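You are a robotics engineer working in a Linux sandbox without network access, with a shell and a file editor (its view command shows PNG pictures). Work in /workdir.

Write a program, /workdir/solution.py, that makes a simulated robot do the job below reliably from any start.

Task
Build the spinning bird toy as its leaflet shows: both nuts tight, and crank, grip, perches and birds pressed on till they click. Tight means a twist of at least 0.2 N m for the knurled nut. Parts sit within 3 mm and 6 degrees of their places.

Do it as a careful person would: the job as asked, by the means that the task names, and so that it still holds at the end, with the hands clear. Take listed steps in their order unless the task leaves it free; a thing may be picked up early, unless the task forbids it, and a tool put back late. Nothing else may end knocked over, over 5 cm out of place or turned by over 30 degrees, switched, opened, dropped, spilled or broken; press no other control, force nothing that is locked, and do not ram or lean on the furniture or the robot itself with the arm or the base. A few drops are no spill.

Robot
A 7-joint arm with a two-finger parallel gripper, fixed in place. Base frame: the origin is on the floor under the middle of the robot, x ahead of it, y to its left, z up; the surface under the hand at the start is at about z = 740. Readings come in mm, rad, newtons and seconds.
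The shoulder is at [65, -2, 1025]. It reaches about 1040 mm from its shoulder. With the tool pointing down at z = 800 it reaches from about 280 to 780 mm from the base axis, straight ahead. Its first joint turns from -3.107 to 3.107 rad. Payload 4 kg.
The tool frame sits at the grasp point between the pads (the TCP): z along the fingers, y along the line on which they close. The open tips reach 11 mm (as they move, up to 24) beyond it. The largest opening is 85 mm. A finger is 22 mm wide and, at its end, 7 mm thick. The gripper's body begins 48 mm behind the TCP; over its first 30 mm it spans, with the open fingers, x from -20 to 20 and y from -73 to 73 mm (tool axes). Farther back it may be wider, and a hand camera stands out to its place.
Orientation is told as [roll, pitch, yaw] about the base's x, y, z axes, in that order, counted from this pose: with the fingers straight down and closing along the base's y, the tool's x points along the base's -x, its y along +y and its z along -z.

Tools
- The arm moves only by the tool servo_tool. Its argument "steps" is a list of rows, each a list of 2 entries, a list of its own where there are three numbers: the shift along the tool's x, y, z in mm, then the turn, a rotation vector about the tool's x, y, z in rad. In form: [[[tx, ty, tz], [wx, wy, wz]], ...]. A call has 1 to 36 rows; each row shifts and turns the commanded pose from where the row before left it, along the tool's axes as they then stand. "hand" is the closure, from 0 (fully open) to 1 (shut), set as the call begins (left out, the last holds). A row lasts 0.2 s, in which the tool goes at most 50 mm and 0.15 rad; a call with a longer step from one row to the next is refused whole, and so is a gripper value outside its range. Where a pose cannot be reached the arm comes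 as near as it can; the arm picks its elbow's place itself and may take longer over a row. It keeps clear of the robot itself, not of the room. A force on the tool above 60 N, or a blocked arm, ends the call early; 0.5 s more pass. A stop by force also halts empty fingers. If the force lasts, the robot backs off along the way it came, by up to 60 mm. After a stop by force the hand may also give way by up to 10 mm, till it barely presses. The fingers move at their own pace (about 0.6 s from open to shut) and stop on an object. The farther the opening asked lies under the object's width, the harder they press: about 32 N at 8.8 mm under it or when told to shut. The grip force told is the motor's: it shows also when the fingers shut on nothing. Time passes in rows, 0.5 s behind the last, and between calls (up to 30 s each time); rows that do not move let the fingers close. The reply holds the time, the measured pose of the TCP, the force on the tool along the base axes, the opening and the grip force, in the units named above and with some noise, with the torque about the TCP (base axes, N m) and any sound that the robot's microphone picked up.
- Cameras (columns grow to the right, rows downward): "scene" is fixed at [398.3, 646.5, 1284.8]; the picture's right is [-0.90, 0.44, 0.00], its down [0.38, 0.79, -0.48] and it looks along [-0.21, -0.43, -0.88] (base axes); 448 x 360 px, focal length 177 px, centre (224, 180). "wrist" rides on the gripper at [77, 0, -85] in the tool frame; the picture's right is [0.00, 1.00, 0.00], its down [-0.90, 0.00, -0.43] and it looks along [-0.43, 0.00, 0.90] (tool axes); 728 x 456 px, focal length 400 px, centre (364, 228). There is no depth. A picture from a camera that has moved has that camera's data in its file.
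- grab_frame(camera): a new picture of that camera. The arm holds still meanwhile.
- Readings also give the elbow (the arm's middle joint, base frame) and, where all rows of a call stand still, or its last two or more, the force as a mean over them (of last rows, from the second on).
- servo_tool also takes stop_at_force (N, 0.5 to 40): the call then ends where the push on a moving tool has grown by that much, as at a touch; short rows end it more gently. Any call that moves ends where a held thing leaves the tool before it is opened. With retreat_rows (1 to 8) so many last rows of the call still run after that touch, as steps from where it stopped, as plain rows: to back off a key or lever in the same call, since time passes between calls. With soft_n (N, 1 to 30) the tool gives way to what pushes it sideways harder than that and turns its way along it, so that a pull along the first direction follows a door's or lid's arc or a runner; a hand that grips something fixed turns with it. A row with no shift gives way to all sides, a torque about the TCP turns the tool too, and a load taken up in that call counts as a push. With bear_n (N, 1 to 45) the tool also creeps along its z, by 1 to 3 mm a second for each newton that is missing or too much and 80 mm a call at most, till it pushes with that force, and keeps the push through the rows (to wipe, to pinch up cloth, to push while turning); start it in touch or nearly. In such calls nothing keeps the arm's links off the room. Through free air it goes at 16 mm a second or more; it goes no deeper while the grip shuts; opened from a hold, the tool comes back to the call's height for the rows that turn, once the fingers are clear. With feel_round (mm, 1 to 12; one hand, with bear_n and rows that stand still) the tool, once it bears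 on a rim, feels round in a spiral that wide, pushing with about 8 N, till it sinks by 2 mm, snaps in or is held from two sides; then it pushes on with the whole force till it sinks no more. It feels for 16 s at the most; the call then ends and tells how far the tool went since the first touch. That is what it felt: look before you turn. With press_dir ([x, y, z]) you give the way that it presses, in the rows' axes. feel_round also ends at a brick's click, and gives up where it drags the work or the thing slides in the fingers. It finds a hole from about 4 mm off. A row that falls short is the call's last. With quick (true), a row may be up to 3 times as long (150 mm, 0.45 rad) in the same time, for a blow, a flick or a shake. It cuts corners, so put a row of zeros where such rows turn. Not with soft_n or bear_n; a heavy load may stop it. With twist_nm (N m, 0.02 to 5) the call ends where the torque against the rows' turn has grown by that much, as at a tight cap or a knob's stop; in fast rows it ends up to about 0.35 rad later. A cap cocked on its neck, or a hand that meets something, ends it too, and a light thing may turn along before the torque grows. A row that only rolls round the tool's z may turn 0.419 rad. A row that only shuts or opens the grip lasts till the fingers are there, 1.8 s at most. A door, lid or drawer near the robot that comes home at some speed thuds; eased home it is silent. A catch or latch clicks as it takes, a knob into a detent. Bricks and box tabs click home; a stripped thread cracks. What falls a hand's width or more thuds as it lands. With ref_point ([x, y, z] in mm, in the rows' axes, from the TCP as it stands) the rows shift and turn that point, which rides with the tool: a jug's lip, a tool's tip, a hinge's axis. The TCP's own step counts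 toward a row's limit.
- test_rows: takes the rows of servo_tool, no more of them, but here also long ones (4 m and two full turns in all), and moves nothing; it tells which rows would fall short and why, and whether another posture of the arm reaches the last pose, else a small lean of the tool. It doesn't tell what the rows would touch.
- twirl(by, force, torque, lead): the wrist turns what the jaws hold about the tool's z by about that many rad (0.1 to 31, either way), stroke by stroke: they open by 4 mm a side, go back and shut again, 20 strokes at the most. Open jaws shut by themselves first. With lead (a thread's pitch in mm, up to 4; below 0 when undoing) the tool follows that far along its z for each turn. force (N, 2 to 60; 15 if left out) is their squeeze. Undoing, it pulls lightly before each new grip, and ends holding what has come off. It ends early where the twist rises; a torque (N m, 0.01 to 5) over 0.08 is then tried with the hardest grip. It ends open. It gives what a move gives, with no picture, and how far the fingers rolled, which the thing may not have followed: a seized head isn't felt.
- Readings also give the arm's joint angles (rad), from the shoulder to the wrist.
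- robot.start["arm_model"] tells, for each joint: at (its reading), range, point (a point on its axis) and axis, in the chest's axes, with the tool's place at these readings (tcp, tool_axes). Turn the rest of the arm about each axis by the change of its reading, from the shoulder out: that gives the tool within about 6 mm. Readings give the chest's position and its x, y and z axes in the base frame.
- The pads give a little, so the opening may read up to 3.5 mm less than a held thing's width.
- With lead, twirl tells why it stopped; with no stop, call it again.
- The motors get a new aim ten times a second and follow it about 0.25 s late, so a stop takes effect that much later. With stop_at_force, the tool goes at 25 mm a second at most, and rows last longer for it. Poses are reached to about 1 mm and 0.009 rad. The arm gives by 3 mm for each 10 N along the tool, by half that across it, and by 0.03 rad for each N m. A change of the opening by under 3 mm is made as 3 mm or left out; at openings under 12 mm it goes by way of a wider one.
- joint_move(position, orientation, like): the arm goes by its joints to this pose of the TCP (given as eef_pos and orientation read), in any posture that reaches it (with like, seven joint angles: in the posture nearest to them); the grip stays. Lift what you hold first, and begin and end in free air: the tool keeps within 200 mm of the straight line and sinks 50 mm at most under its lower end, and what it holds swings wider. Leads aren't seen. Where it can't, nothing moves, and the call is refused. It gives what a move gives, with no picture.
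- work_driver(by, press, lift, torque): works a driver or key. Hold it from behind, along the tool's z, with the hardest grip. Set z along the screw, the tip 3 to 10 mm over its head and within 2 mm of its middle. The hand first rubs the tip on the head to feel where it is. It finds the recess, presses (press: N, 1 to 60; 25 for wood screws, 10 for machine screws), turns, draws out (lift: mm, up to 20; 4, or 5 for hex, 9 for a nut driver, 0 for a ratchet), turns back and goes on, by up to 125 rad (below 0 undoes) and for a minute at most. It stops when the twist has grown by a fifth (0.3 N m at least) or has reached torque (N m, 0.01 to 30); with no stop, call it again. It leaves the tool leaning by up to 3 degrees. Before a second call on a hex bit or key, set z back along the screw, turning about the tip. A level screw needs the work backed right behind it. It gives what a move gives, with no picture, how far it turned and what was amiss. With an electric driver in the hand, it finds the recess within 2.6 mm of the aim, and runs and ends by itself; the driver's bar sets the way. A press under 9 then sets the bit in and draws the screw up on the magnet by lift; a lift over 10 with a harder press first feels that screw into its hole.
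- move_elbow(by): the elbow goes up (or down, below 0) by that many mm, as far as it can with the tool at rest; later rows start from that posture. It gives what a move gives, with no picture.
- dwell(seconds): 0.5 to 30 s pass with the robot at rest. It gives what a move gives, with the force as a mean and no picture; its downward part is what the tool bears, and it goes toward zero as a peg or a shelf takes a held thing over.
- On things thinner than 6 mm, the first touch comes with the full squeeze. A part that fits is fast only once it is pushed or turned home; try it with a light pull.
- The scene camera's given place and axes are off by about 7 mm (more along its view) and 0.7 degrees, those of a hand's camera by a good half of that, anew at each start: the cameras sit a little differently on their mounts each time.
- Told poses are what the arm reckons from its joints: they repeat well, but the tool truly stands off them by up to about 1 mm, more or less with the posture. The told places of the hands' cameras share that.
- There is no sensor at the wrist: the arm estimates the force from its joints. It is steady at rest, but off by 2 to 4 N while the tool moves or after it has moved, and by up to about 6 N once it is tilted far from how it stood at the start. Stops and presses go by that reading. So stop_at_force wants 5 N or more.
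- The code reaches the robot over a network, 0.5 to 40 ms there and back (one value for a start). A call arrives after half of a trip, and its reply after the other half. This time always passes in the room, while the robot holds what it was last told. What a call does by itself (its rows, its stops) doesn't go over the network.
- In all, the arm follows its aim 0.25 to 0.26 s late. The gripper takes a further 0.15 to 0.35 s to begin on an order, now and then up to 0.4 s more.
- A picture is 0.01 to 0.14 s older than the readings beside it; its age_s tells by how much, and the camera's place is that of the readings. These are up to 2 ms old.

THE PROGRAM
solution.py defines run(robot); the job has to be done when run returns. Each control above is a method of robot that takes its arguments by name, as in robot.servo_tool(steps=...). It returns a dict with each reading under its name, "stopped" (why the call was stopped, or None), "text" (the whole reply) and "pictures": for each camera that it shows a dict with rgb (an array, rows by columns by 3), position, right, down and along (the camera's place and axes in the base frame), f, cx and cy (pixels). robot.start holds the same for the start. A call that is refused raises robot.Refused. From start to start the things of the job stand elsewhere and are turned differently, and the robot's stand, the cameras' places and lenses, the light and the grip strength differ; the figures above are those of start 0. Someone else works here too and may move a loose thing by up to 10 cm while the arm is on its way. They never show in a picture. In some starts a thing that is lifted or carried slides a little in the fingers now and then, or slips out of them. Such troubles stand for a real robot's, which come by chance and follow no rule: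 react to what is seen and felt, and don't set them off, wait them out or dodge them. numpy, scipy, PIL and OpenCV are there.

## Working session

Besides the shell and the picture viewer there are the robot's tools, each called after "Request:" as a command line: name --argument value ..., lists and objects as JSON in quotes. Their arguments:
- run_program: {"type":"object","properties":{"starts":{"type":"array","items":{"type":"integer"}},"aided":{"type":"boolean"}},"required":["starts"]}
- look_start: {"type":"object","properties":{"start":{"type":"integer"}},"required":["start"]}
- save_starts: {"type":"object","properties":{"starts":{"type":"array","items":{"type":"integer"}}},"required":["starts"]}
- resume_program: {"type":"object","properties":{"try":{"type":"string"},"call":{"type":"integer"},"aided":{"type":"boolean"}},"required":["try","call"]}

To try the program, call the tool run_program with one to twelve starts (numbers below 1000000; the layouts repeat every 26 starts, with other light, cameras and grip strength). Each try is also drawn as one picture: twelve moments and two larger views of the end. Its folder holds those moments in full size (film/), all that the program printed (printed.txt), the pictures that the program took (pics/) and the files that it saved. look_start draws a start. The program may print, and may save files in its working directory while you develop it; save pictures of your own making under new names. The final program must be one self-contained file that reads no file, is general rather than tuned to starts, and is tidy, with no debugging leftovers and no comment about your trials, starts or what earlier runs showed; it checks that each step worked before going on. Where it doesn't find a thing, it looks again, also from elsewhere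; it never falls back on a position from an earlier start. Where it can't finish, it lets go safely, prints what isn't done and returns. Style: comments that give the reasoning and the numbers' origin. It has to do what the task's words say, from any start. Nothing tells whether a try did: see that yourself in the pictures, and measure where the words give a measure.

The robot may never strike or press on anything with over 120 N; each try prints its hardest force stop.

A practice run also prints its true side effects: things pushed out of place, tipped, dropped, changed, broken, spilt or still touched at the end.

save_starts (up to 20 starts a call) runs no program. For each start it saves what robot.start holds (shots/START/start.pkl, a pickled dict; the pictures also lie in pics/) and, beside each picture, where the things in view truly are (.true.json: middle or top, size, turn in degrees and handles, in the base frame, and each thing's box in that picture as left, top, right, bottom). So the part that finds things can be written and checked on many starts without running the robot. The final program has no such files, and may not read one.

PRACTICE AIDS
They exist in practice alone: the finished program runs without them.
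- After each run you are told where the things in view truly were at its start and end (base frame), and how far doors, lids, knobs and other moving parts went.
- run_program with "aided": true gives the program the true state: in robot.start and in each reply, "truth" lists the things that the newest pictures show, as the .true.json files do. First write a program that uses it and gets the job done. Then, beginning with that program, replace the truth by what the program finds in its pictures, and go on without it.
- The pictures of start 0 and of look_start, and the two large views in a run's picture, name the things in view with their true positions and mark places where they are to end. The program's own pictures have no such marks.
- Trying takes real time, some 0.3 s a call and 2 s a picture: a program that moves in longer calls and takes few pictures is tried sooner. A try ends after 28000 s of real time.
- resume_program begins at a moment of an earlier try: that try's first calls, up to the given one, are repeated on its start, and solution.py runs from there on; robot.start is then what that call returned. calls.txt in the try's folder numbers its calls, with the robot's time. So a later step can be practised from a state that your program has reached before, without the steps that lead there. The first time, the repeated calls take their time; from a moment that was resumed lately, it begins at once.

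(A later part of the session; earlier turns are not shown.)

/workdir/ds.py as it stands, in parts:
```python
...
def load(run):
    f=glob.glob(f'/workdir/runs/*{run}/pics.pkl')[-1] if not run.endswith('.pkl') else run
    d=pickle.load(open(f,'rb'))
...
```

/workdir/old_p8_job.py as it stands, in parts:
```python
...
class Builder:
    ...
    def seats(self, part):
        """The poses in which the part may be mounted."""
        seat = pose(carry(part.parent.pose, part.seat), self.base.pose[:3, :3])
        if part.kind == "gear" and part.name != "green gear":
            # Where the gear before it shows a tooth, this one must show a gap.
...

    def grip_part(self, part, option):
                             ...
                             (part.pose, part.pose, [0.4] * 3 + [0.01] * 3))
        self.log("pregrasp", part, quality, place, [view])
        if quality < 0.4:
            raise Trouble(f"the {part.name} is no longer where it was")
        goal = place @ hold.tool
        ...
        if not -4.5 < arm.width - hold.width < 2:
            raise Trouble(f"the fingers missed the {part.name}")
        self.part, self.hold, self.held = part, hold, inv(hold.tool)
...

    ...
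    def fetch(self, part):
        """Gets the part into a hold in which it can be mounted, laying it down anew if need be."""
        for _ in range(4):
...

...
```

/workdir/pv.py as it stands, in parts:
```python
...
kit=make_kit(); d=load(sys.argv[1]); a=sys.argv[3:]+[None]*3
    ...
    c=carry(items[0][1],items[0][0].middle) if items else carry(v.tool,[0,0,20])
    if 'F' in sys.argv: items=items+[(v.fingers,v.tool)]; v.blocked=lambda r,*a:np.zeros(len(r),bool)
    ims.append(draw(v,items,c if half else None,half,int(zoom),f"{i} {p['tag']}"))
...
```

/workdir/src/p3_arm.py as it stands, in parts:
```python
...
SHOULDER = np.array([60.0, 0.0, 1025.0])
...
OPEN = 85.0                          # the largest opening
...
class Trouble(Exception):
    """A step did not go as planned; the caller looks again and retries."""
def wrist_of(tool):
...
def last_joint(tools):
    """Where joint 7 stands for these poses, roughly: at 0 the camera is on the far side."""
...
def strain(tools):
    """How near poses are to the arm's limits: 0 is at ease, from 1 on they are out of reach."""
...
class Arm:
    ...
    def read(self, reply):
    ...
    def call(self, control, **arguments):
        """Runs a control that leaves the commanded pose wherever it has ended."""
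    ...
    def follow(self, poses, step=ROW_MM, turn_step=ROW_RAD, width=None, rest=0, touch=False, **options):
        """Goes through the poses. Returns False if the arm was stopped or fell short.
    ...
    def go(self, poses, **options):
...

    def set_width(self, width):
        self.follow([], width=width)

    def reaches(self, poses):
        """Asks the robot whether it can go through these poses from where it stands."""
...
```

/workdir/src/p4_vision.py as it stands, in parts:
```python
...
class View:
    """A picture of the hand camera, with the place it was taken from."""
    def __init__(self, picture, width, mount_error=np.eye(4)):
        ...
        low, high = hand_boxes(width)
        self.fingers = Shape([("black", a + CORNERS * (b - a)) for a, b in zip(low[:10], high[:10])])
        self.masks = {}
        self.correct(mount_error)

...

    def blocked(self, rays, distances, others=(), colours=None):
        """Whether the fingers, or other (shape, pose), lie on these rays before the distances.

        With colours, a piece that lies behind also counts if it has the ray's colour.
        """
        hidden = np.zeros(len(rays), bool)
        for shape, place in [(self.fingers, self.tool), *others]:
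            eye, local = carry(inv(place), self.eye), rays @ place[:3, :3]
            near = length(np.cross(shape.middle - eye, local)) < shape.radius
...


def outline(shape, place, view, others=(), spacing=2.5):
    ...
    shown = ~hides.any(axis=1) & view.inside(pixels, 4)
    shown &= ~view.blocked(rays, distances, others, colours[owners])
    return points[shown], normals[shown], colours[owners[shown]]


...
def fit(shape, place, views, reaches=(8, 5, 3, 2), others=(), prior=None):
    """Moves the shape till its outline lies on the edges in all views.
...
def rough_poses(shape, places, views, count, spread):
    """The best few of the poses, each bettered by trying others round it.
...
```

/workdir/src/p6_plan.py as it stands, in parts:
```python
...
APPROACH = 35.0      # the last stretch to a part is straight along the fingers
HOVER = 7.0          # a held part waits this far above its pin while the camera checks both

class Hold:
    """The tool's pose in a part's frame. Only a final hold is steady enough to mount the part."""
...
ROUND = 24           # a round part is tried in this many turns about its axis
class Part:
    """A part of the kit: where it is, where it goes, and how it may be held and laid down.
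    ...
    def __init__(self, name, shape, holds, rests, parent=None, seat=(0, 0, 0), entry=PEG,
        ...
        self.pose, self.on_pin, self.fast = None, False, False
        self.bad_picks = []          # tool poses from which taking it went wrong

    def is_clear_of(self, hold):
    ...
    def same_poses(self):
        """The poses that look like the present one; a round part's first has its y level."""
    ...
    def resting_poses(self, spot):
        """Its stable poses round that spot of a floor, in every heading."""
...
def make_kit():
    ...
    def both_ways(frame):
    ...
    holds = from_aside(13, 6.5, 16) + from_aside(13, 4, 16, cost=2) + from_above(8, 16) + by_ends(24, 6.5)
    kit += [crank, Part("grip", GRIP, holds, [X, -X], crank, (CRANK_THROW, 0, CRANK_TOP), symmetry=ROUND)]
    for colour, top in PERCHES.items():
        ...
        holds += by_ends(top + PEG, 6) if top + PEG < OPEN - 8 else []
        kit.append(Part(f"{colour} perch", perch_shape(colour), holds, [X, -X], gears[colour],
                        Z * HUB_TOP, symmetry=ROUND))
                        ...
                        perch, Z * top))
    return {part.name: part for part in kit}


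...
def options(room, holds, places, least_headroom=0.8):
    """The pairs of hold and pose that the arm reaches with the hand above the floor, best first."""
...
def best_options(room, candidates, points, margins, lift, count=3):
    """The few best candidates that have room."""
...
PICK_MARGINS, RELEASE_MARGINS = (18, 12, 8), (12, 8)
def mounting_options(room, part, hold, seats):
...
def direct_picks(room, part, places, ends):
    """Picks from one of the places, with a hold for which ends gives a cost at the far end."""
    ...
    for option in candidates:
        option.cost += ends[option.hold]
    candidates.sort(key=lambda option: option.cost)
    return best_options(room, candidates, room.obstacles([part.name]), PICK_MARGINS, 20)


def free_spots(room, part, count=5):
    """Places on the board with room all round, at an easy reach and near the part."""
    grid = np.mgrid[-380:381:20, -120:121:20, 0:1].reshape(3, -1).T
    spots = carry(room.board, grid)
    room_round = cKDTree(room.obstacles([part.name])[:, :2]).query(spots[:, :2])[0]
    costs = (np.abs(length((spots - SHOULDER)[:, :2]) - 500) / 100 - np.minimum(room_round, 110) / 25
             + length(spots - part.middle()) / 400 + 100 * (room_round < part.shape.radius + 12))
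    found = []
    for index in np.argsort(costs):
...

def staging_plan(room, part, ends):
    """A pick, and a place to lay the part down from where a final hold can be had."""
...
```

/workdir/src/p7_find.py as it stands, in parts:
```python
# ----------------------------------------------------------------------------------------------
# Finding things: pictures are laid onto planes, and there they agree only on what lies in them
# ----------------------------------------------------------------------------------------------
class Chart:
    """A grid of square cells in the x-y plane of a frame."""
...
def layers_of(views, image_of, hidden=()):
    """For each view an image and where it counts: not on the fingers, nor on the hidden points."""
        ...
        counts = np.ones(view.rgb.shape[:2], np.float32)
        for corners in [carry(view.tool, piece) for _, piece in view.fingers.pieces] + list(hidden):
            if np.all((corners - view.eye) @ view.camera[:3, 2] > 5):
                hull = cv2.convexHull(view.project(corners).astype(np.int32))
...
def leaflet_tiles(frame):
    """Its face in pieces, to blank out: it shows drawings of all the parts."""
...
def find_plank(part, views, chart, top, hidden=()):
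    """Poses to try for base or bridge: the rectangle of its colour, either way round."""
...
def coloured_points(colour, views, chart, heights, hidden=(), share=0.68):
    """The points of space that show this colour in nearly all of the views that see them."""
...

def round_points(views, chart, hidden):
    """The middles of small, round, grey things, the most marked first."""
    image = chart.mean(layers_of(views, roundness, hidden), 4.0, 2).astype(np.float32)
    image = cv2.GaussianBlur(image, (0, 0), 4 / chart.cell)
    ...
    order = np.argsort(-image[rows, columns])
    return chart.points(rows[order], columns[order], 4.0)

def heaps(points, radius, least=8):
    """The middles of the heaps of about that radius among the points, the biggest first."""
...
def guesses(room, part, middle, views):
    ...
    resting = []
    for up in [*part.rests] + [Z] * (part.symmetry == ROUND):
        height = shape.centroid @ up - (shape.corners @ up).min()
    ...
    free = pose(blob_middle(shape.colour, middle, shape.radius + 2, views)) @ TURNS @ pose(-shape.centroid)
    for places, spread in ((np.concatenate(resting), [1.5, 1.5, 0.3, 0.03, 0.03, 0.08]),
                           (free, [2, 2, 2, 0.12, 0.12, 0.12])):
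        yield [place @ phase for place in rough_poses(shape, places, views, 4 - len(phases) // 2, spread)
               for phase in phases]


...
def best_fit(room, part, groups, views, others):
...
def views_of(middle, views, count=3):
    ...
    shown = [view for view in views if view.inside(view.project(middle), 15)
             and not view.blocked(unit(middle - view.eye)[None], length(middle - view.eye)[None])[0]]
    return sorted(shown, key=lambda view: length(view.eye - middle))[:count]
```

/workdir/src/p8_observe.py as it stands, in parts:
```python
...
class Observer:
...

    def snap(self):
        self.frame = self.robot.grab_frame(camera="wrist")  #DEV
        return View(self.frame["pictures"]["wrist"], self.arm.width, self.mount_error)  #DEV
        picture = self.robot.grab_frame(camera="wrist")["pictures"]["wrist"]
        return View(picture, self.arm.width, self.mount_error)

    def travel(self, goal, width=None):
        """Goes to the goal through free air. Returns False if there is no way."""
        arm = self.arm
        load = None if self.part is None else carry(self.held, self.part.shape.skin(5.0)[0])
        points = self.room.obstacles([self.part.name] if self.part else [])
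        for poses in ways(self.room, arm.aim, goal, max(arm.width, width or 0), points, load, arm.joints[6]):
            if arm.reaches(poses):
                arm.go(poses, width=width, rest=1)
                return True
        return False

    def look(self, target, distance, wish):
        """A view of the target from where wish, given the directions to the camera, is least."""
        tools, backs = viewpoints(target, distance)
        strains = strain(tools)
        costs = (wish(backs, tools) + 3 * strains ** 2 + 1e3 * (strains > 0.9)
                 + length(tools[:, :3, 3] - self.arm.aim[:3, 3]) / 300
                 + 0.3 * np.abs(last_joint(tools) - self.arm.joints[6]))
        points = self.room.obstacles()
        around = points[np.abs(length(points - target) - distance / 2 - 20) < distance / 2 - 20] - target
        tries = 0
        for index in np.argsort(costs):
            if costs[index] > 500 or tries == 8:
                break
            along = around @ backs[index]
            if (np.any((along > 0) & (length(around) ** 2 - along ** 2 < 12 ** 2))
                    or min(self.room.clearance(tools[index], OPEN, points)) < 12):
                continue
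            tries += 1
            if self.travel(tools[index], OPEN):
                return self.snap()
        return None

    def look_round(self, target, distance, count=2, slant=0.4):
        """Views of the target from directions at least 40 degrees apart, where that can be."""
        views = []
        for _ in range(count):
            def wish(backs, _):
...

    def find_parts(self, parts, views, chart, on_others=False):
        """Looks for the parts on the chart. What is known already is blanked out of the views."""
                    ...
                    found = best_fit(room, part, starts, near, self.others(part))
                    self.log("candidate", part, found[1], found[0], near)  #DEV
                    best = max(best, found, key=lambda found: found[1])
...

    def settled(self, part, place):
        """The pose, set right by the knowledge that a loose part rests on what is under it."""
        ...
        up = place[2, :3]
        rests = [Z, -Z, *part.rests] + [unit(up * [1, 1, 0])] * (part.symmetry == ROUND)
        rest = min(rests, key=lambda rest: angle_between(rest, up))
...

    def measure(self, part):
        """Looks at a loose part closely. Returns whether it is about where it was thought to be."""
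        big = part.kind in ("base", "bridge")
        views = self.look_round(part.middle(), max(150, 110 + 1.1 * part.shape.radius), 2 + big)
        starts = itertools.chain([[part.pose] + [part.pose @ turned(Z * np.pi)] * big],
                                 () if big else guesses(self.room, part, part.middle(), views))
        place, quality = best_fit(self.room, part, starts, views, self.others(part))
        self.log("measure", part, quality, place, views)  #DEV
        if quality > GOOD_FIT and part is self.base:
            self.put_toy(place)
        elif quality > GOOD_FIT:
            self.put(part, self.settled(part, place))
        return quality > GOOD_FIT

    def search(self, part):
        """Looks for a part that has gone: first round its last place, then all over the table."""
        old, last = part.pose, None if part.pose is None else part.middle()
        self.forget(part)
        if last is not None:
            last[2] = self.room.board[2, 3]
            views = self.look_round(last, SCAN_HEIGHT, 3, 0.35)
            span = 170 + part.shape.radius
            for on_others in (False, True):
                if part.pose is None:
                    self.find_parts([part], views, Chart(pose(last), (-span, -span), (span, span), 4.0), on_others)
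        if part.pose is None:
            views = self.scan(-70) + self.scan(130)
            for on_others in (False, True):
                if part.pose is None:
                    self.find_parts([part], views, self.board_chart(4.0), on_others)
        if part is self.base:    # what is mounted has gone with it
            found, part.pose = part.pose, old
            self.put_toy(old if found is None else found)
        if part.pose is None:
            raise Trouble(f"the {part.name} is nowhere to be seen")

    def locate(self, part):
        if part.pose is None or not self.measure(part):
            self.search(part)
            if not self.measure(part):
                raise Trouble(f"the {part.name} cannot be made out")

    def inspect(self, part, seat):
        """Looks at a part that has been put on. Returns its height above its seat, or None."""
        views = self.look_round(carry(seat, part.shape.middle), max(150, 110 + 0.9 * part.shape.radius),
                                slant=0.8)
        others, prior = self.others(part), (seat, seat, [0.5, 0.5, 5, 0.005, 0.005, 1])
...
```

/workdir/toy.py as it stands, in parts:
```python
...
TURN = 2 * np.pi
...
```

```bash
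cd /workdir
python3 - <<'EOF'
s=open('src/p4_vision.py').read()
s=s.replace('''        self.fingers = Shape([("black", a + CORNERS * (b - a)) for a, b in zip(low[:10], high[:10])])
''','''        fingers = Shape([("black", a + CORNERS * (b - a)) for a, b in zip(low[:10], high[:10])])
        self.hand = {fingers: self.tool}     # shapes and poses of the fingers and of what they hold
''')
s=s.replace('''    def blocked(self, rays, distances, others=(), colours=None):
        """Whether the fingers, or other (shape, pose), lie on these rays before the distances.

        With colours, a piece that lies behind also counts if it has the ray's colour.
        """
        hidden = np.zeros(len(rays), bool)
        for shape, place in [(self.fingers, self.tool), *others]:
''','''    def blocked(self, rays, distances, others, colours=None):
        """Whether any of the others (shape, pose) lies on these rays before the distances.

        With colours, a piece that lies behind also counts if it has the ray's colour.
        """
        hidden = np.zeros(len(rays), bool)
        for shape, place in others:
''')
s=s.replace('''    shown &= ~view.blocked(rays, distances, others, colours[owners])
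''','''    hand = [item for item in view.hand.items() if item[0] is not shape]
    shown &= ~view.blocked(rays, distances, [*hand, *others], colours[owners])
''')
open('src/p4_vision.py','w').write(s)

s=open('src/p7_find.py').read()
s=s.replace('''        for corners in [carry(view.tool, piece) for _, piece in view.fingers.pieces] + list(hidden):
''','''        hand = [carry(place, piece) for shape, place in view.hand.items() for _, piece in shape.pieces]
        for corners in hand + list(hidden):
''')
s=s.replace('''             and not view.blocked(unit(middle - view.eye)[None], length(middle - view.eye)[None])[0]]''',
'''             and not view.blocked(unit([middle - view.eye]), length([middle - view.eye]), view.hand.items())[0]]''')
s=s.replace("for up in [*part.rests] + [Z] * (part.symmetry == ROUND):","for up in part.rests:")
s=s.replace('''    for places, spread in ((np.concatenate(resting), [1.5, 1.5, 0.3, 0.03, 0.03, 0.08]),
                           (free, [2, 2, 2, 0.12, 0.12, 0.12])):
        yield [place @ phase for place in rough_poses(shape, places, views, 4 - len(phases) // 2, spread)
               for phase in phases]
''','''    for places, count, spread in ((np.concatenate(resting), 4, [1.5, 1.5, 0.3, 0.03, 0.03, 0.08]),
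                                  (free, 10, [2, 2, 2, 0.12, 0.12, 0.12])):
        found = rough_poses(shape, places, views, -(-count // len(phases)), spread)
        yield [place @ phase for place in found for phase in phases]
''')
open('src/p7_find.py','w').write(s)

s=open('src/p8_observe.py').read()
i=s.index('    def snap(self):'); j=s.index('    def look_round')
s=s[:i]+'''    def snap(self):
        reply = self.robot.grab_frame(camera="wrist")
        view = View(reply["pictures"]["wrist"], self.arm.width, self.mount_error)
        self.frame = reply  #DEV
        if self.part:
            view.hand[self.part.shape] = view.tool @ self.held
        return view

    def surroundings(self):
        """The points to keep clear of, and those of what is held (in the tool frame)."""
        if self.part is None:
            return self.room.obstacles(), None
        return self.room.obstacles([self.part.name]), carry(self.held, self.part.shape.skin(5.0)[0])

    def travel(self, goal, width=None):
        """Goes to the goal through free air. Returns False if there is no way."""
        arm, (points, load) = self.arm, self.surroundings()
        for poses in ways(self.room, arm.aim, goal, max(arm.width, width or 0), points, load, arm.joints[6]):
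            if arm.reaches(poses):
                arm.go(poses, width=width, rest=1)
                return True
        return False

    def look(self, target, distance, wish):
        """A view of the target from where wish, given the directions to the camera, is least."""
        tools, backs = viewpoints(target, distance)
        strains = strain(tools)
        costs = (wish(backs, tools) + 3 * strains ** 2 + 1e3 * (strains > 0.9)
                 + length(tools[:, :3, 3] - self.arm.aim[:3, 3]) / 300
                 + 0.3 * np.abs(last_joint(tools) - self.arm.joints[6]))
        points, load = self.surroundings()
        around = points[np.abs(length(points - target) - distance / 2 - 20) < distance / 2 - 20] - target
        tries = 0
        for index in np.argsort(costs):
            if costs[index] > 500 or tries == 8:
                break
            along = around @ backs[index]
            if (np.any((along > 0) & (length(around) ** 2 - along ** 2 < 12 ** 2))
                    or min(self.room.clearance(tools[index], OPEN, points, load)) < 12):
                continue
            tries += 1
            if self.travel(tools[index], None if self.part else OPEN):
                return self.snap()
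        return None

'''+s[j:]
s=s.replace('''    def look_round(self, target, distance, count=2, slant=0.4):
        """Views of the target from directions at least 40 degrees apart, where that can be."""
        views = []
''','''    def look_round(self, target, distance, count=2, slant=0.4, views=()):
        """So many more views of the target, from directions 40 degrees apart where that can be."""
        views = list(views)
''')
i=s.index('    def find_parts'); j=s.index('    def settled')
s=s[:i]+'''    def find_parts(self, parts, views, chart):
        """Looks for the parts on the chart.

        What is known already is blanked out of the views, so the dull parts come last. A part
        that is still missing may lie on another, or in an odd attitude that fits badly from afar.
        """
        parts = sorted(parts, key=lambda part: {"bridge": -1, "grip": 1, "nut": 2}.get(part.kind, 0))
        for least, on_others in ((0.58, False), (GOOD_FIT, True), (0.3, False)):
            for part in parts:
                if part.pose is None:
                    place, quality = self.find_part(part, views, chart, on_others)
                    if quality > least - 0.13 * (part.kind == "nut" and not on_others):
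                        self.put(part, self.settled(part, place))

    def find_part(self, part, views, chart, on_others):
        colour, planks = part.shape.colour, []
        hidden = self.covers(colour if on_others and part.kind != "nut" else None)
        if part.kind in ("base", "bridge"):
            planks = [find_plank(part, views, chart, top, hidden)
                      for top in ((BASE_HEIGHT,) if part is self.base else (15, 45))]
            middles = [carry(places[0], part.shape.middle) for places in planks]
        elif part.kind == "nut":
            if on_others:
                hidden = leaflet_tiles(self.leaflet) + [carry(place, NUT.corners) for shape, place in
                                                        self.others() if shape is NUT]
            middles = round_points(views, chart, hidden, 30 if on_others else 4)[:12 if on_others else 4]
        else:
            heights = np.arange(-7, PERCHES.get(colour, 0) + 50, chart.cell)
            middles = heaps(coloured_points(colour, views, chart, heights, hidden), part.shape.radius + 4)[:5]
        best = None, 0.0
        for index, middle in enumerate(middles):
            near = views_of(middle, views)
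            if len(near) > 1 and best[1] < 0.66 and all(length(middle - dud) > 15 for dud in part.duds):
                starts = [planks[index]] if planks else guesses(self.room, part, middle, near)
                place, quality = best_fit(self.room, part, starts, near, self.others(part))
                self.log("candidate", part, quality, place, near)  #DEV
                # Any edge passes for bare metal, so for a nut the rank by roundness counts too.
                best = max(best, (place, quality - 0.06 * index * (part.kind == "nut")), key=lambda found: found[1])
        return best

'''+s[j:]
i=s.index('    def measure'); j=s.index('    def search')
s=s[:i]+'''    def measure(self, part):
        """Looks at a loose part closely. Returns whether it is about where it was thought to be."""
        big = part.kind in ("base", "bridge")
        views, best = [], (part.pose, 0.0)
        for count, slant in ((2 + big, 0.4), (2, 0.75)):
            views = self.look_round(part.middle(), max(150, 110 + 1.1 * part.shape.radius), count, slant, views)
            starts = [[part.pose, best[0]] + [part.pose @ turned(Z * np.pi)] * big]
            starts = itertools.chain(starts, () if big else guesses(self.room, part, part.middle(), views))
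            best = place, quality = best_fit(self.room, part, starts, views, self.others(part))
            self.log("measure", part, quality, place, views)  #DEV
            if not 0.3 < quality < 0.6:    # else more views may settle it
                break
        if quality > GOOD_FIT and part is self.base:
            self.put_toy(place)
        elif quality > GOOD_FIT:
            self.put(part, self.settled(part, place))
        return quality > GOOD_FIT

'''+s[j:]
i=s.index('    def search'); j=s.index('    def inspect')
s=s[:i]+'''    def search(self, part):
        """Looks for a part that has gone: first round its last place, then all over the table."""
        old, last = part.pose, None if part.pose is None else part.middle()
        self.forget(part)
        try:
            if last is not None:
                last[2] = self.room.board[2, 3]
                span = 170 + part.shape.radius
                self.find_parts([part], self.look_round(last, SCAN_HEIGHT, 3, 0.35),
                                Chart(pose(last), (-span, -span), (span, span), 4.0), sure=True)
            if part.pose is None:
                self.find_parts([part], self.scan(-70) + self.scan(130), self.board_chart(4.0))
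        finally:
            if part is self.base:    # what is mounted has gone with it
                found, part.pose = part.pose, old
                self.put_toy(old if found is None else found)
        if part.pose is None:
            part.duds = []
            raise Trouble(f"the {part.name} is nowhere to be seen")

    def locate(self, part):
        """Measures where the part is, after a search if it is not where it was."""
        if part.pose is not None and self.measure(part):
            return
        for _ in range(3):
            self.search(part)
            if self.measure(part):
                return
            part.duds.append(part.middle())
        raise Trouble(f"the {part.name} cannot be made out")

'''+s[j:]
s=s.replace("def find_parts(self, parts, views, chart):","def find_parts(self, parts, views, chart, sure=False):").replace("(GOOD_FIT, True), (0.3, False)):","(GOOD_FIT, True), (0.3, False))[:3 - sure]:")
s=s.replace("        rests = [Z, -Z, *part.rests]","        rests = [Z, -Z, *part.rests]")
open('src/p8_observe.py','w').write(s)

s=open('src/p7_find.py').read()
s=s.replace("def round_points(views, chart, hidden):","def round_points(views, chart, hidden, up):").replace("layers_of(views, roundness, hidden), 4.0, 2)","layers_of(views, roundness, hidden), up, 2)").replace("columns[order], 4.0)","columns[order], up)")
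open('src/p7_find.py','w').write(s)

s=open('src/p6_plan.py').read()
s=s.replace('''        self.bad_picks = []          # tool poses from which taking it went wrong
''','''        self.tried = []              # tool poses from which taking it has been tried
        self.duds = []               # places where something else was taken for it
''')
s=s.replace('Part("grip", GRIP, holds, [X, -X]','Part("grip", GRIP, holds, [X, -X, Z]').replace('perch_shape(colour), holds, [X, -X]','perch_shape(colour), holds, [X, -X, Z]')
s=s.replace('''        option.cost += ends[option.hold]
    candidates.sort(key=lambda option: option.cost)
    return best_options(room, candidates, room.obstacles([part.name]), PICK_MARGINS, 20)
''','''        option.cost += ends[option.hold]
        for tool in part.tried:
            distance, angle = apart(tool, option.tool)
            option.cost += 2.0 * (distance < 12 and angle < 0.4)
    candidates.sort(key=lambda option: option.cost)
    return best_options(room, candidates, room.obstacles([part.name]), PICK_MARGINS, LIFT)
''')
s=s.replace('''HOVER = 7.0 ''','''LIFT = 26.0          # a part is first lifted straight up, enough to come off any pin
HOVER = 7.0 ''')
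s=s.replace('''def free_spots(room, part, count=5):
    """Places on the board with room all round, at an easy reach and near the part."""
    grid = np.mgrid[-380:381:20, -120:121:20, 0:1].reshape(3, -1).T
    spots = carry(room.board, grid)
    room_round = cKDTree(room.obstacles([part.name])[:, :2]).query(spots[:, :2])[0]
''','''def free_spots(room, part, count=5):
    """Places on the board with room all round, at an easy reach and near the part."""
    grid = np.mgrid[-380:381:20, -120:121:20, 0:1].reshape(3, -1).T
    spots = carry(room.board, grid)
    # The toy counts as 70 mm bigger all round, to leave the hand room to work on it.
    room_round = np.minimum(cKDTree(room.obstacles([part.name])[:, :2]).query(spots[:, :2])[0],
                            cKDTree(room.clouds["base"][:, :2]).query(spots[:, :2])[0] - 70)
''')
s+='''

def parking_option(room, part, hold):
    """Any way to put down a part from this hold; if the fingers stand out, it drops the last bit."""
    points = room.obstacles([part.name])
    for drop in (0, 3, 8):
        for spot in free_spots(room, part):
            candidates = options(room, [hold], part.resting_poses(spot + Z * drop), 0.3)
            for option in best_options(room, candidates, points, RELEASE_MARGINS, 20, 1):
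                return option
    return None


def stud_strain(places):
    """The arm's strain with the hand upright over the farther of a base's studs."""
    tools = np.array([pose([x, 0, 90], DOWN) for x in STUDS])
    span = length(wrist_of(places[..., None, :, :] @ tools) - SHOULDER)
    return np.maximum((span - 680) / 48, (400 - span) / 70).max(axis=-1)


def base_places(room, base):
    """Free places for the base, wholly on the board and in easy reach, the best first."""
    grid = np.mgrid[-300:301:15, -120:121:15, 0:1].reshape(3, -1).T + Z * BASE_HEIGHT
    turns = rad(np.arange(-90, 91, 15))
    places = np.array([pose(spot, rot(Z * (heading(base.pose[:3, 0]) + turn)))
                       for spot in carry(room.board, grid) for turn in turns])
    rim = np.mgrid[-142:143:28.4, -42:43:28, 0:1].reshape(3, -1).T
    rims = rim @ places[:, :3, :3].transpose(0, 2, 1) + places[:, None, :3, 3]
    gaps = cKDTree(room.obstacles([base.name])[:, :2]).query(rims[..., :2])[0].min(axis=1)
    costs = (np.maximum(stud_strain(places), -1) + np.abs(np.tile(turns, len(grid))) / 2
             + length(places[:, :3, 3] - base.pose[:3, 3]) / 300 - np.minimum(gaps, 70) / 25)
    fits = room.on_board(rims, 8).all(axis=1) & (gaps > 24) & (stud_strain(places) < 0.5)
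    return places[fits][np.argsort(costs[fits])]
'''
open('src/p6_plan.py','w').write(s)

s=open('src/p3_arm.py').read()
s=s.replace('''    def set_width(self, width):
        self.follow([], width=width)
''','''    def feel_to(self, goal, force):
        """Goes to the goal until something is met. Returns the distance that is left.

        The force estimate drifts, so a stop only counts once the tool gets no farther.
        """
        for _ in range(4):
            before = self.tool
            if self.follow([goal], step=3, stop_at_force=force, touch=True) or apart(before, self.tool)[0] < 1:
                break
        return apart(goal, self.tool)[0]
''')
open('src/p3_arm.py','w').write(s)
EOF
cat > src/p9_build.py <<'EOF'


# ----------------------------------------------------------------------------------------------
# The job
# ----------------------------------------------------------------------------------------------

ATTEMPTS = 7         # for each part
NUT_PITCH = 1.25     # the studs are M8
NUT_TORQUE = 0.3     # N m: the task asks for 0.2, and the wrist's estimate is not exact
GRIPPED_PUSH = 22.0  # N: beyond this a part slides between the pads
FULL_PUSH = 50.0     # N: push fits need up to 45, and the robot stops by itself at 60
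PRESSED_ON = ("crank", "grip", "perch", "bird")


class Builder(Observer):
    opening = OPEN   # the opening that has room where the hand last went in

    def up(self):
        return self.base.pose[:3, 2]

    def seats(self, part):
        """The poses in which the part may be mounted."""
        seat = pose(carry(part.parent.pose, part.seat), self.base.pose[:3, :3])
        if part.kind == "gear" and part.name != "green gear":
            # Where the gear before it shows a tooth, this one must show a gap.
            before = self.kit[list(self.kit)[list(self.kit).index(part.name) - 1]]
            phase = heading((inv(self.base.pose) @ before.pose)[:3, 0]) * before.symmetry
            seat = seat @ turned(Z * (np.pi + (np.pi - phase) / part.symmetry))
        return seat @ spins(part.freedom)

    # -- taking and putting down

    def take(self, part, picks):
        """Takes the part by the first of the picks that there is a way to."""
        arm = self.arm
        for option in picks:
            part.tried.append(option.tool)
            if self.travel(option.tool @ pose(-Z * APPROACH), option.opening):
                break
        else:
            raise Trouble(f"there is no way to the {part.name}")
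        self.opening, hold, view = option.opening, option.hold, self.snap()
        # Someone may have moved it meanwhile. If it is merely hard to see, later tries ask less.
        place, quality = fit(part.shape, option.place, [view], (6, 3, 2), self.others(part),
                             (option.place, option.place, [0.4] * 3 + [0.01] * 3))
        self.log("pregrasp", part, quality, place, [view])  #DEV
        if quality < 0.48 - 0.06 * len(part.tried):
            raise Trouble(f"the {part.name} is no longer where it was")
        goal = place @ hold.tool
        arm.go([goal @ pose(-Z * 12)])
        if arm.feel_to(goal, 8) > 3:
            raise Trouble(f"something is in the way at the {part.name}")
        arm.follow([], width=0, rest=1, touch=True)
        self.log("closed", part, arm.width, apart(arm.tool, goal), arm.force)  #DEV
        if not -5 < arm.width - hold.width < 2.5:
            raise Trouble(f"the fingers missed the {part.name}")
        self.part, self.hold, self.held = part, hold, inv(hold.tool)
        self.check_hold()
        arm.go([moved(arm.aim, Z * LIFT)], step=10, rest=1)
        self.check_hold()

    def has_dropped(self):
        return self.arm.width < 0.55 * self.hold.width

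    def check_hold(self):
        """Sees how the part sits in the fingers. Returns the view."""
        part, view, others = self.part, self.snap(), self.others()
        if self.has_dropped():
            raise Trouble(f"the {part.name} has slipped out")
        expected = view.tool @ self.held
        pads = view.tool @ pose(Z * (tip_reach(self.arm.width) - 6))
        place, quality = fit(part.shape, expected, [view], (8, 5, 3, 2), others,
                             (expected, pads, [0.6, 0.6, 0.6, 0.015, 0.04, 0.015]))
        # It may have slid down the pads or swung between them; that must fit clearly better.
        down = -Z + pads[:3, 1] * pads[2, 1]
        starts = [moved(pads @ turned(Y * turn) @ inv(pads) @ expected, down * drop)
                  for turn in rad([0, -6, 6, -14, 14]) for drop in (0, 3, 7)]
        slid = max((fit(part.shape, start, [view], (8, 4, 2), others,
                        (start, pads, [2, 0.5, 2, 0.015, 0.1, 0.015])) for start in starts),
                   key=lambda found: found[1])
        self.log("slid", part, quality, slid[1])  #DEV
        if slid[1] > max(quality + 0.08, 0.42):
            place, quality = slid
        self.log("hold", part, quality, place, [view])  #DEV
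        self.held, view.hand[part.shape] = inv(view.tool) @ place, place
        return view

    def present_hold(self):
        hold = copy.copy(self.hold)
        hold.tool = inv(self.held)
        return hold

    def let_go(self, place):
        """Opens the fingers on a part that has been set down in that pose, and backs off."""
        self.arm.follow([], width=self.opening, rest=1, touch=True)
        self.put(self.part, place)
        self.part.tried, self.part = [], None
        self.arm.go([self.arm.aim @ pose(-Z * APPROACH)], step=15)

    def put_down(self, option):
        arm = self.arm
        if option is None or not self.travel(moved(option.place @ inv(self.held), Z * 20)):
            raise Trouble(f"there is no way to put the {self.part.name} down")
        self.check_hold()
        goal = option.place @ inv(self.held)
        arm.go([moved(goal, Z * 7)])
        arm.feel_to(moved(goal, -Z * 0.5), 6)
        self.opening = option.opening
        self.let_go(arm.tool @ self.held)

    def move_part(self, part, ends):
        """Lays the part down in a free place, if it can be so that one of the holds can be had there."""
        plan = staging_plan(self.room, part, ends)
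        if plan:
            self.take(part, [plan[0]])
            self.put_down(plan[1])
            return True
        picks = direct_picks(self.room, part, part.same_poses(), dict.fromkeys(part.holds, 0))
        if picks:
            self.take(part, picks)
            self.put_down(parking_option(self.room, part, self.present_hold()))
        return bool(picks)

    def set_aside(self, part):
        self.log("aside", part)  #DEV
        self.locate(part)
        return self.move_part(part, {hold: 0 for hold in part.holds if hold.final})

    def make_room(self, point, without):
        """Sets aside the loose part that is most in the way there: tall ones count as nearer."""
        def nearness(part):
            cloud = self.room.clouds[part.name]
            return np.min(length((cloud - point)[:, :2]) - 0.8 * (cloud[:, 2] - TABLE_Z))
        parts = sorted((part for part in self.loose_parts(without) if part.pose is not None), key=nearness)
        if not any(self.set_aside(part) for part in parts[:3] if nearness(part) < 70):
            raise Trouble(f"there is no room to work with the {without.name}")

    def fetch(self, part):
        """Gets the part into a hold in which it can be mounted, laying it down anew if need be."""
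        for _ in range(6):
            self.locate(part)
            seats, ends = self.seats(part), {}
            for hold in part.holds:
                for option in mounting_options(self.room, part, hold, seats)[:1] if hold.final else ():
                    ends[hold] = option.cost - hold.cost
            picks = direct_picks(self.room, part, part.same_poses(), ends)
            self.log("plan", part, len(ends), [(o.cost, o.opening, o.tool[:3, 2]) for o in picks])  #DEV
            if picks:
                return self.take(part, picks)
            if not ends:
                self.make_room(seats[0][:3, 3], part)
            elif not self.move_part(part, ends):
                self.make_room(part.middle(), part)
        raise Trouble(f"the {part.name} will not lie so that it can be mounted")

    def place_base(self):
        """The nuts need the hand upright over both studs; a base too far out for that is fetched nearer."""
        base = self.base
        if stud_strain(base.pose) < 0.72:
            return
        self.locate(base)
        places = base_places(self.room, base)
        if not len(places):
            self.make_room(self.room.board[:3, 3], base)
            raise Trouble("there was no room for the base")
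        self.take(base, direct_picks(self.room, base, base.same_poses(), dict.fromkeys(base.holds, 0)))
        points = self.room.obstacles([base.name])
        self.put_down(next((option for place in places for option in best_options(
            self.room, options(self.room, [self.present_hold()], place[None]), points, RELEASE_MARGINS, 20)), None))
        self.locate(base)

    # -- mounting

    def line_up(self, part):
        """Brings the held part just above its pin and checks both. Returns the seat to aim for."""
        parent, doubted = part.parent, False
        for _ in range(5):
            found = mounting_options(self.room, part, self.present_hold(), self.seats(part))
            # Once near, it keeps to the seat that it is over.
            found.sort(key=lambda option: not self.is_near(option.tool))
            option = next((option for option in found
                           if self.travel(moved(option.tool, self.up() * (part.entry + HOVER)))), None)
            if option is None:
                raise Trouble(f"there is no way to the {part.name}'s place")
            view = self.check_hold()
            tilt = 0.008 if parent.kind == "perch" else 0.002    # a gear has some play on its pin
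            place, quality = fit(parent.shape, parent.pose, [view], (6, 3, 2), self.others(parent),
                                 (parent.pose, parent.pose, [0.3, 0.3, 0.1, tilt, tilt, 0.01]))
            self.log("parent", parent, quality, place, [view])  #DEV
            if quality < 0.35 and not doubted:
                doubted = True
                self.locate(self.base)
                continue
            distance, angle = apart(option.tool @ self.held, option.place)
            if distance < 2.5 and angle < rad(4):
                self.opening = option.opening
                shift = carry(place, part.seat) - carry(parent.pose, part.seat)
                return moved(option.place, shift * (quality > 0.35))
        raise Trouble(f"the {part.name} does not keep still in the fingers")

    def is_near(self, tool):
        distance, angle = apart(tool, self.arm.tool)
        return distance < 60 and angle < 0.35

    def height(self, seat):
        """How far the held part is above its seat, going by the arm."""
        return (inv(seat) @ self.arm.tool @ self.held)[2, 3]

    def slide_on(self, part):
        """Lowers the held part onto its pin as far as it goes lightly. Returns its seat."""
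        arm = self.arm
        for attempt in range(3):
            seat, up = self.line_up(part), self.up()
            tool = seat @ inv(self.held)
            # Gears and bridge go right down; the others are on once their hole has taken the pin.
            on = 2.5 if part.kind in ("gear", "bridge") else part.entry - 3
            arm.go([moved(tool, up * (part.entry + 2))], rest=1)
            arm.feel_to(moved(tool, -up * 1.2), 7)
            self.state("down", tool)  #DEV
            if self.height(seat) > on:
                self.wriggle(part, seat, on)
            if self.height(seat) < on:
                return seat
            arm.go([moved(tool, up * (part.entry + HOVER))], step=5, rest=1)
        raise Trouble(f"the {part.name} will not go onto its pin")

    def wriggle(self, part, seat, on):
        """Tries again a little to each side, and with a gear's teeth a little either way round."""
        arm, up = self.arm, self.up()
        if part.kind == "gear" and self.height(seat) < 10:
            tries = [seat @ turned(Z * TURN / part.symmetry * share) for share in (0.2, -0.2, 0.4, -0.4)]
        else:
            tries = [moved(seat, level(angle) * 1.8) for angle in rad([0, 180, 60, 240, 120, 300])]
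        for place in tries:
            tool = place @ inv(self.held)
            arm.follow([moved(tool, up * (self.height(seat) + 2))], step=3, turn_step=0.06, touch=True)
            arm.feel_to(moved(tool, -up * 1.2), 7)
            self.state("wriggle", tool)  #DEV
            if self.height(seat) < on:
                return

    def press(self, most, travel):
        """Pushes down along the pins till a click, that force or that travel; then eases off.

        The arm gives about 1 mm for each newton, partly sideways, which is steered against.
        """
        arm, up = self.arm, self.up()
        clicks, start, force = arm.clicks, arm.tool, arm.force @ up
        for _ in range(24):
            gone = arm.tool[:3, 3] - start[:3, 3]
            if arm.clicks > clicks or arm.force @ up - min(force, 0) > most or -gone @ up > travel:
                break
            if not arm.follow([moved(arm.aim, -up * 2.5 - 0.6 * (gone - up * (gone @ up)))], step=1.5, touch=True):
                break
            self.state("press", start)  #DEV
        arm.follow([pose(start[:3, 3] + up * ((arm.tool[:3, 3] - start[:3, 3]) @ up), start[:3, :3])],
                   step=8, touch=True)

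    def reach_in(self, part, holds, margins):
        """Brings the empty hand in line with one of these holds on a mounted part. Returns its pose."""
        places = part.same_poses()
        for option in best_options(self.room, options(self.room, holds, places),
                                   self.room.obstacles([part.name]), margins, 0, 5):
            if self.travel(option.tool @ pose(-Z * APPROACH), option.opening):
                self.opening = option.opening
                self.arm.go([option.tool @ pose(-Z * 12)], rest=1)
                return option.tool
        raise Trouble(f"there is no way to the {part.name}")

    def press_home(self, part):
        """Presses on the part's top with the shut fingertips, which can push harder than a grip."""
        arm, clicks = self.arm, self.arm.clicks
        tool = self.reach_in(part, part.presses, [0.1])
        arm.feel_to(moved(tool, -self.up() * 3), 7)
        self.state("top", tool)  #DEV
        if arm.clicks == clicks:
            self.press(FULL_PUSH, 10)
        part.fast = arm.clicks > clicks
        arm.go([arm.aim @ pose(-Z * APPROACH)], step=15)

    def clear_sweep(self, nut):
        """Sets aside what the hand would hit as it spins the nut."""
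        tools = self.seats(nut) @ nut.holds[0].tool
        for part in self.loose_parts(nut):
            if part.pose is not None and min(self.room.clearance(tool, 42, self.room.clouds[part.name])[0]
                                             for tool in tools) < 6:
                if not self.set_aside(part):
                    raise Trouble(f"the {part.name} is in the way of the nuts")

    def tighten(self, nut):
        """Spins the nut, which the fingers are round, down its stud till the torque is reached."""
        arm = self.arm
        for _ in range(6):    # it takes 6 or 7 turns, and a call makes about 2.5
            stopped = arm.call("twirl", by=31, lead=NUT_PITCH, torque=NUT_TORQUE, force=15)["stopped"]
            self.state("twirl", nut.pose @ nut.holds[0].tool)  #DEV
            if stopped and "torque asked" in stopped:
                nut.fast = True
                break
        arm.follow([], width=self.opening, rest=1, touch=True)
        arm.go([arm.aim @ pose(-Z * APPROACH)], step=15)

    def undo(self, nut):
        """Takes off a nut that has jammed above its seat."""
        self.arm.feel_to(self.reach_in(nut, nut.holds[:1], RELEASE_MARGINS), 8)
        for _ in range(4):
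            if self.arm.call("twirl", by=-31, lead=-NUT_PITCH, force=15)["stopped"]:
                break
        self.arm.follow([], width=self.opening, rest=1, touch=True)
        self.arm.go([self.arm.aim @ pose(-Z * APPROACH)], step=15)

    def mount(self, part):
        """Does whatever is still to do for this part, and checks that it sits right."""
        arm = self.arm
        if not part.on_pin:
            if self.part is not part:
                if part.kind == "nut":
                    self.clear_sweep(part)
                self.fetch(part)
            clicks = arm.clicks
            seat = self.slide_on(part)
            if part.kind == "nut":
                self.put(part, seat)
                self.part, part.on_pin = None, True
                self.tighten(part)
            else:
                if part.kind in PRESSED_ON and arm.clicks == clicks:
                    self.press(GRIPPED_PUSH, self.height(seat) + 2.5)
                part.on_pin = True
                try:
                    self.let_go(seat)
                finally:
                    part.fast = arm.clicks > clicks
        elif part.kind == "nut" and not part.fast:
            arm.feel_to(self.reach_in(part, part.holds[:1], RELEASE_MARGINS), 8)
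            self.tighten(part)
        for last in (False, True):
            height = self.inspect(part, part.pose)
            if part.fast and part.kind in PRESSED_ON:    # the click is the surest sign
                return
            if height is None or height > part.entry - 2.5:
                part.on_pin = part.fast = False
                raise Trouble(f"the {part.name} is not on its pin")
            if part.kind not in PRESSED_ON or last:
                break
            self.press_home(part)
        if part.kind == "nut" and not part.fast:
            raise Trouble(f"the {part.name} is not tight yet")
        if height > (0.7 if part.kind in PRESSED_ON else 2.0):
            if part.kind == "nut":
                self.undo(part)
            self.put(part, moved(part.pose, self.up() * height))
            part.on_pin = part.fast = False
            raise Trouble(f"the {part.name} sits {height:.1f} mm too high")

    # -- when things go wrong

    def recover(self, keep):
        """Gets the hand clear. With keep, a part that is still held stays in it for another try."""
        arm = self.arm
        if self.part and self.has_dropped():
            self.put(self.part, arm.tool @ self.held)
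            self.part.tried, self.part = [], None
        if self.part is None:
            arm.follow([], width=self.opening, rest=1, touch=True)
            arm.follow([arm.aim @ pose(-Z * APPROACH)], step=15)
            return
        arm.follow([moved(arm.aim, Z * LIFT)], step=10)
        if not keep:
            self.check_hold()
            self.put_down(parking_option(self.room, self.part, self.present_hold()))

    def look_again(self):
        """Finds the toy and all loose parts anew."""
        self.locate(self.base)
        views = self.scan()
        for part in self.loose_parts():
            self.forget(part)
        self.find_parts(self.loose_parts(), views, self.board_chart(4.0))

    def persist(self, step, *arguments):
        """Runs a step again and again, with more thorough recovery each time, till it has worked."""
        for attempt in range(ATTEMPTS):
            try:
                if attempt:
                    self.recover(keep=attempt == 1 and self.part in arguments)
                if attempt in (3, 5) and self.leaflet is not None:
                    self.look_again()
                return step(*arguments)
            except (Trouble, self.robot.Refused) as trouble:
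                self.log("TROUBLE", str(trouble), self.arm.reply["stopped"])  #DEV
                last = trouble
        raise Trouble(str(last))

    def build(self):
        self.persist(self.survey)
        self.persist(self.place_base)
        for part in list(self.kit.values())[1:]:
            self.checkpoint(part.name)  #DEV
            self.persist(self.mount, part)

    def withdraw(self):
        """Puts down whatever is held, and lifts the hand well clear of everything."""
        for step in (lambda: self.part and self.recover(keep=False),
                     lambda: self.travel(within_span(moved(self.arm.aim, Z * max(
                         TABLE_Z + 300 - self.arm.aim[2, 3], 0))))):
            try:
                step()
            except (Trouble, self.robot.Refused) as trouble:
                print(f"While getting clear: {trouble}.")
EOF
python3 - <<'EOF'
s=open('/workdir/src/p6_plan.py').read()
s=s.replace('''    return {part.name: part for part in kit}
''','''    # The shut fingertips press on a part's top, over its socket; on a bird, clear of the head.
    for part in kit:
        top = {"crank": [0, 0, CRANK_TOP], "bird": [-2.5, 0, 25.5]}.get(part.kind, Z * part.shape.corners[:, 2].max())
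        part.presses = [Hold(np.array(top), pitch, 0, 3 * abs(pitch), frame=np.eye(4) if part.symmetry == ROUND else frame)
                        for pitch in rad([0, -12, 12]) for frame in both_ways(crosswise)]
    return {part.name: part for part in kit}
''')
s=s.replace('''        top = {"crank": [0, 0, CRANK_TOP], "bird": [-2.5, 0, 25.5]}.get(part.kind, Z * part.shape.corners[:, 2].max())
        part.presses = [Hold(np.array(top), pitch, 0, 3 * abs(pitch), frame=np.eye(4) if part.symmetry == ROUND else frame)
                        for pitch in rad([0, -12, 12]) for frame in both_ways(crosswise)]
''','''        top = {"crank": Z * CRANK_TOP, "bird": [-2.5, 0, 25.5]}.get(part.kind, Z * part.shape.corners[:, 2].max())
        part.presses = [Hold(np.zeros(3), pitch, 0, 3 * abs(pitch), frame=frame)
                        for pitch in rad([0, -12, 12]) for frame in both_ways(pose(top) @ crosswise)]
''')
open('/workdir/src/p6_plan.py','w').write(s)
EOF
cat > exp/dev.py <<'EOF'
import pickle,time,sys,traceback
np.set_printoptions(precision=2,suppress=True,linewidth=200)
class Dev(Builder):
    pics=[]; tries=0
    def snap(self):
        v=super().snap(); p=dict(self.frame['pictures']['wrist']); p.update(width=self.arm.width,tool=self.arm.tool,m=self.mount_error,tag='',truth=None)
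        p['rgb']=cv2.imencode('.png',p['rgb'])[1]; v.index=len(self.pics); self.pics.append(p); return v
    def log(self,what,*w):
        t=f"{self.arm.reply['time']:.0f} {what}"
        if len(w)==4 and isinstance(w[3],list) and w[3] and isinstance(w[3][0],View):
            part,q,place,views=w; ref=views[0].tool@self.held if what=='hold' else part.pose if part.pose is not None else place
            d=inv(views[0].tool if what=='hold' else np.eye(4))[:3,:3]; m=part.shape.middle
            if what=='candidate' and q<0.45: return
            print(t,part.name,f'q{q:.2f}','at',np.round(carry(place,m)).astype(int),'d',np.round(d@(place[:3,3]-ref[:3,3]),1),np.round(np.degrees(d@rotvec(place@inv(ref))),1),f'tilt {np.degrees(np.arccos(np.clip(place[2,2],-1,1))):.1f}','pics',[v.index for v in views],getattr(self,'extra',''))
            self.extra=''
            for v in views: self.pics[v.index]['tag']+=f'{what} {part.name} {q:.2f};'; self.pics[v.index].setdefault('fits',[]).append((part.name,place))
        elif what=='slid': self.extra=f'tight {w[1]:.2f} loose {w[2]:.2f}'+(' SLID' if w[2]>max(w[1]+0.08,0.42) else '')
        elif what=='survey': print(t,'missing',[n for n,p in self.kit.items() if p.pose is None],'board',self.room.board[:2,3],np.degrees(heading(self.room.board[:3,0])).round(1),'leaflet',carry(inv(self.room.board),self.leaflet[:3,3]),'strain',stud_strain(self.base.pose).round(2))
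        elif what=='plan': print(t,w[0].name,w[1],[(round(float(c),1),o,np.round(z,2).tolist()) for c,o,z in w[2][:1]])
        else: print(t,*[x.name if isinstance(x,Part) else np.round(x,2) if isinstance(x,(float,tuple,np.ndarray)) else x for x in w])
        sys.stdout.flush()
    def checkpoint(self,tag):
        self.arm.follow([])
        print('CHECKPOINT',tag,self.arm.reply['time'],f'cpu {time.process_time():.0f}')
        pickle.dump(dict(time=self.arm.reply['time'],q=self.arm.joints,parts={n:(p.pose,p.on_pin,p.fast) for n,p in self.kit.items()},room=(self.room.board,self.room.clouds,self.leaflet),m=self.mount_error,arm=(self.arm.aim,self.arm.doubt,self.arm.bias),tag=tag),open(f'ck_{tag}.pkl'.replace(' ','_'),'wb'))
    def restore(self):
        import glob
        if self.robot.start['time']<1: return None
        C=[pickle.load(open(f,'rb')) for f in glob.glob('/workdir/runs/*/ck_*.pkl')]
        c=min(C,key=lambda c:abs(c['time']-self.robot.start['time'])*0.01+length(c['q']-self.arm.joints))
        print('restored',c['tag'],c['time'],self.robot.start['time'],length(c['q']-self.arm.joints))
        for n,v in c['parts'].items(): self.kit[n].pose,self.kit[n].on_pin,self.kit[n].fast=v
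        self.room.board,self.room.clouds,self.leaflet=c['room']; self.mount_error=c['m']; self.arm.aim,self.arm.doubt,self.arm.bias=c['arm']; self.arm.read(self.robot.start)
        return c['tag']
    def save(self): pickle.dump(dict(pics=self.pics),open('pics.pkl','wb'))
    def state(self,tag,goal=None):
        a=self.arm; r=a.reply; self.log(tag,'pos',np.round(a.tool[:3,3]-goal[:3,3],1),'F',np.round(a.force,1),'w',a.width,(r['stopped'] or '')[:60],[l for l in r['text'].splitlines() if not l.startswith(('time','eef','orient','ft_','torque','grip_','joint a','elbow','chest','joints allow','stopped','mean f'))])
def dev_run(robot,cls=Dev,until=None):
    b=cls(robot); real=sys.stdout; sys.stdout=open('log.txt','w'); msg='done'
    try:
        tag=b.restore()
        if tag is None: b.persist(b.survey); b.persist(b.place_base)
        names=list(b.kit)[1:]
        for n in names[names.index(tag) if tag else 0:]:
            b.checkpoint(n)
            if n==until: break
            b.persist(b.mount,b.kit[n])
    except Exception as e: traceback.print_exc(file=sys.stdout); msg=repr(e)
    try: b.withdraw()
    except Exception as e: traceback.print_exc(file=sys.stdout)
    b.save(); print('END',msg,b.arm.reply['time']); sys.stdout.flush(); sys.stdout=real; print(msg)
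EOF
cat > exp/e2.py <<'EOF'
def run(robot): dev_run(robot)
EOF
sed -i 's/v.fingers,v.tool/*list(v.hand.items())[0]/' pv.py; python3 build.py exp/dev.py exp/e2.py && python3 -c "import solution" && OMP_NUM_THREADS=1 python3 t10.py 5,3 | cut -c1-700
```

```text
121 19s grge 1 [0.82] | rege 1 [0.79] | yege 1 [0.07 0.14 0.07 0.78] | blge 1 [0.84] | brbr 1 [0.83] | finu 1 [0.77] | senu 2 [0.58 0.43 0.26 0.49] | crcr 1 [0.83] | grgr 4 [0.77] | blpe 1 [0.46 0.85] | yepe 1 [0.39 0.71] | repe 0 [0.34 0.88] | blbi 4 [0.41 0.4 0.41 0.4 0.41 0.4] | yebi 4 [0.67] | rebi 3 [0.8]
112 24s grge 1 [0.81] | rege 1 [0.83] | yege 1 [0.82] | blge 1 [0.77] | brbr 1 [0.78] | finu 1 [0.57 0.75] | senu 3 [0.57 0.46 0.48 0.55] | crcr 1 [0.81] | grgr 4 [0.76] | blpe 4 [0.31 0.9] | yepe 3 [0.38 0.64 0.37] | repe 0 [0.31 0.87] | blbi 4 [0.72] | yebi 4 [0.79] | rebi 10 [0.57 0.57 0.55 0.4 0.57 0.57 0.57 0.55 0.4 0.57]
```

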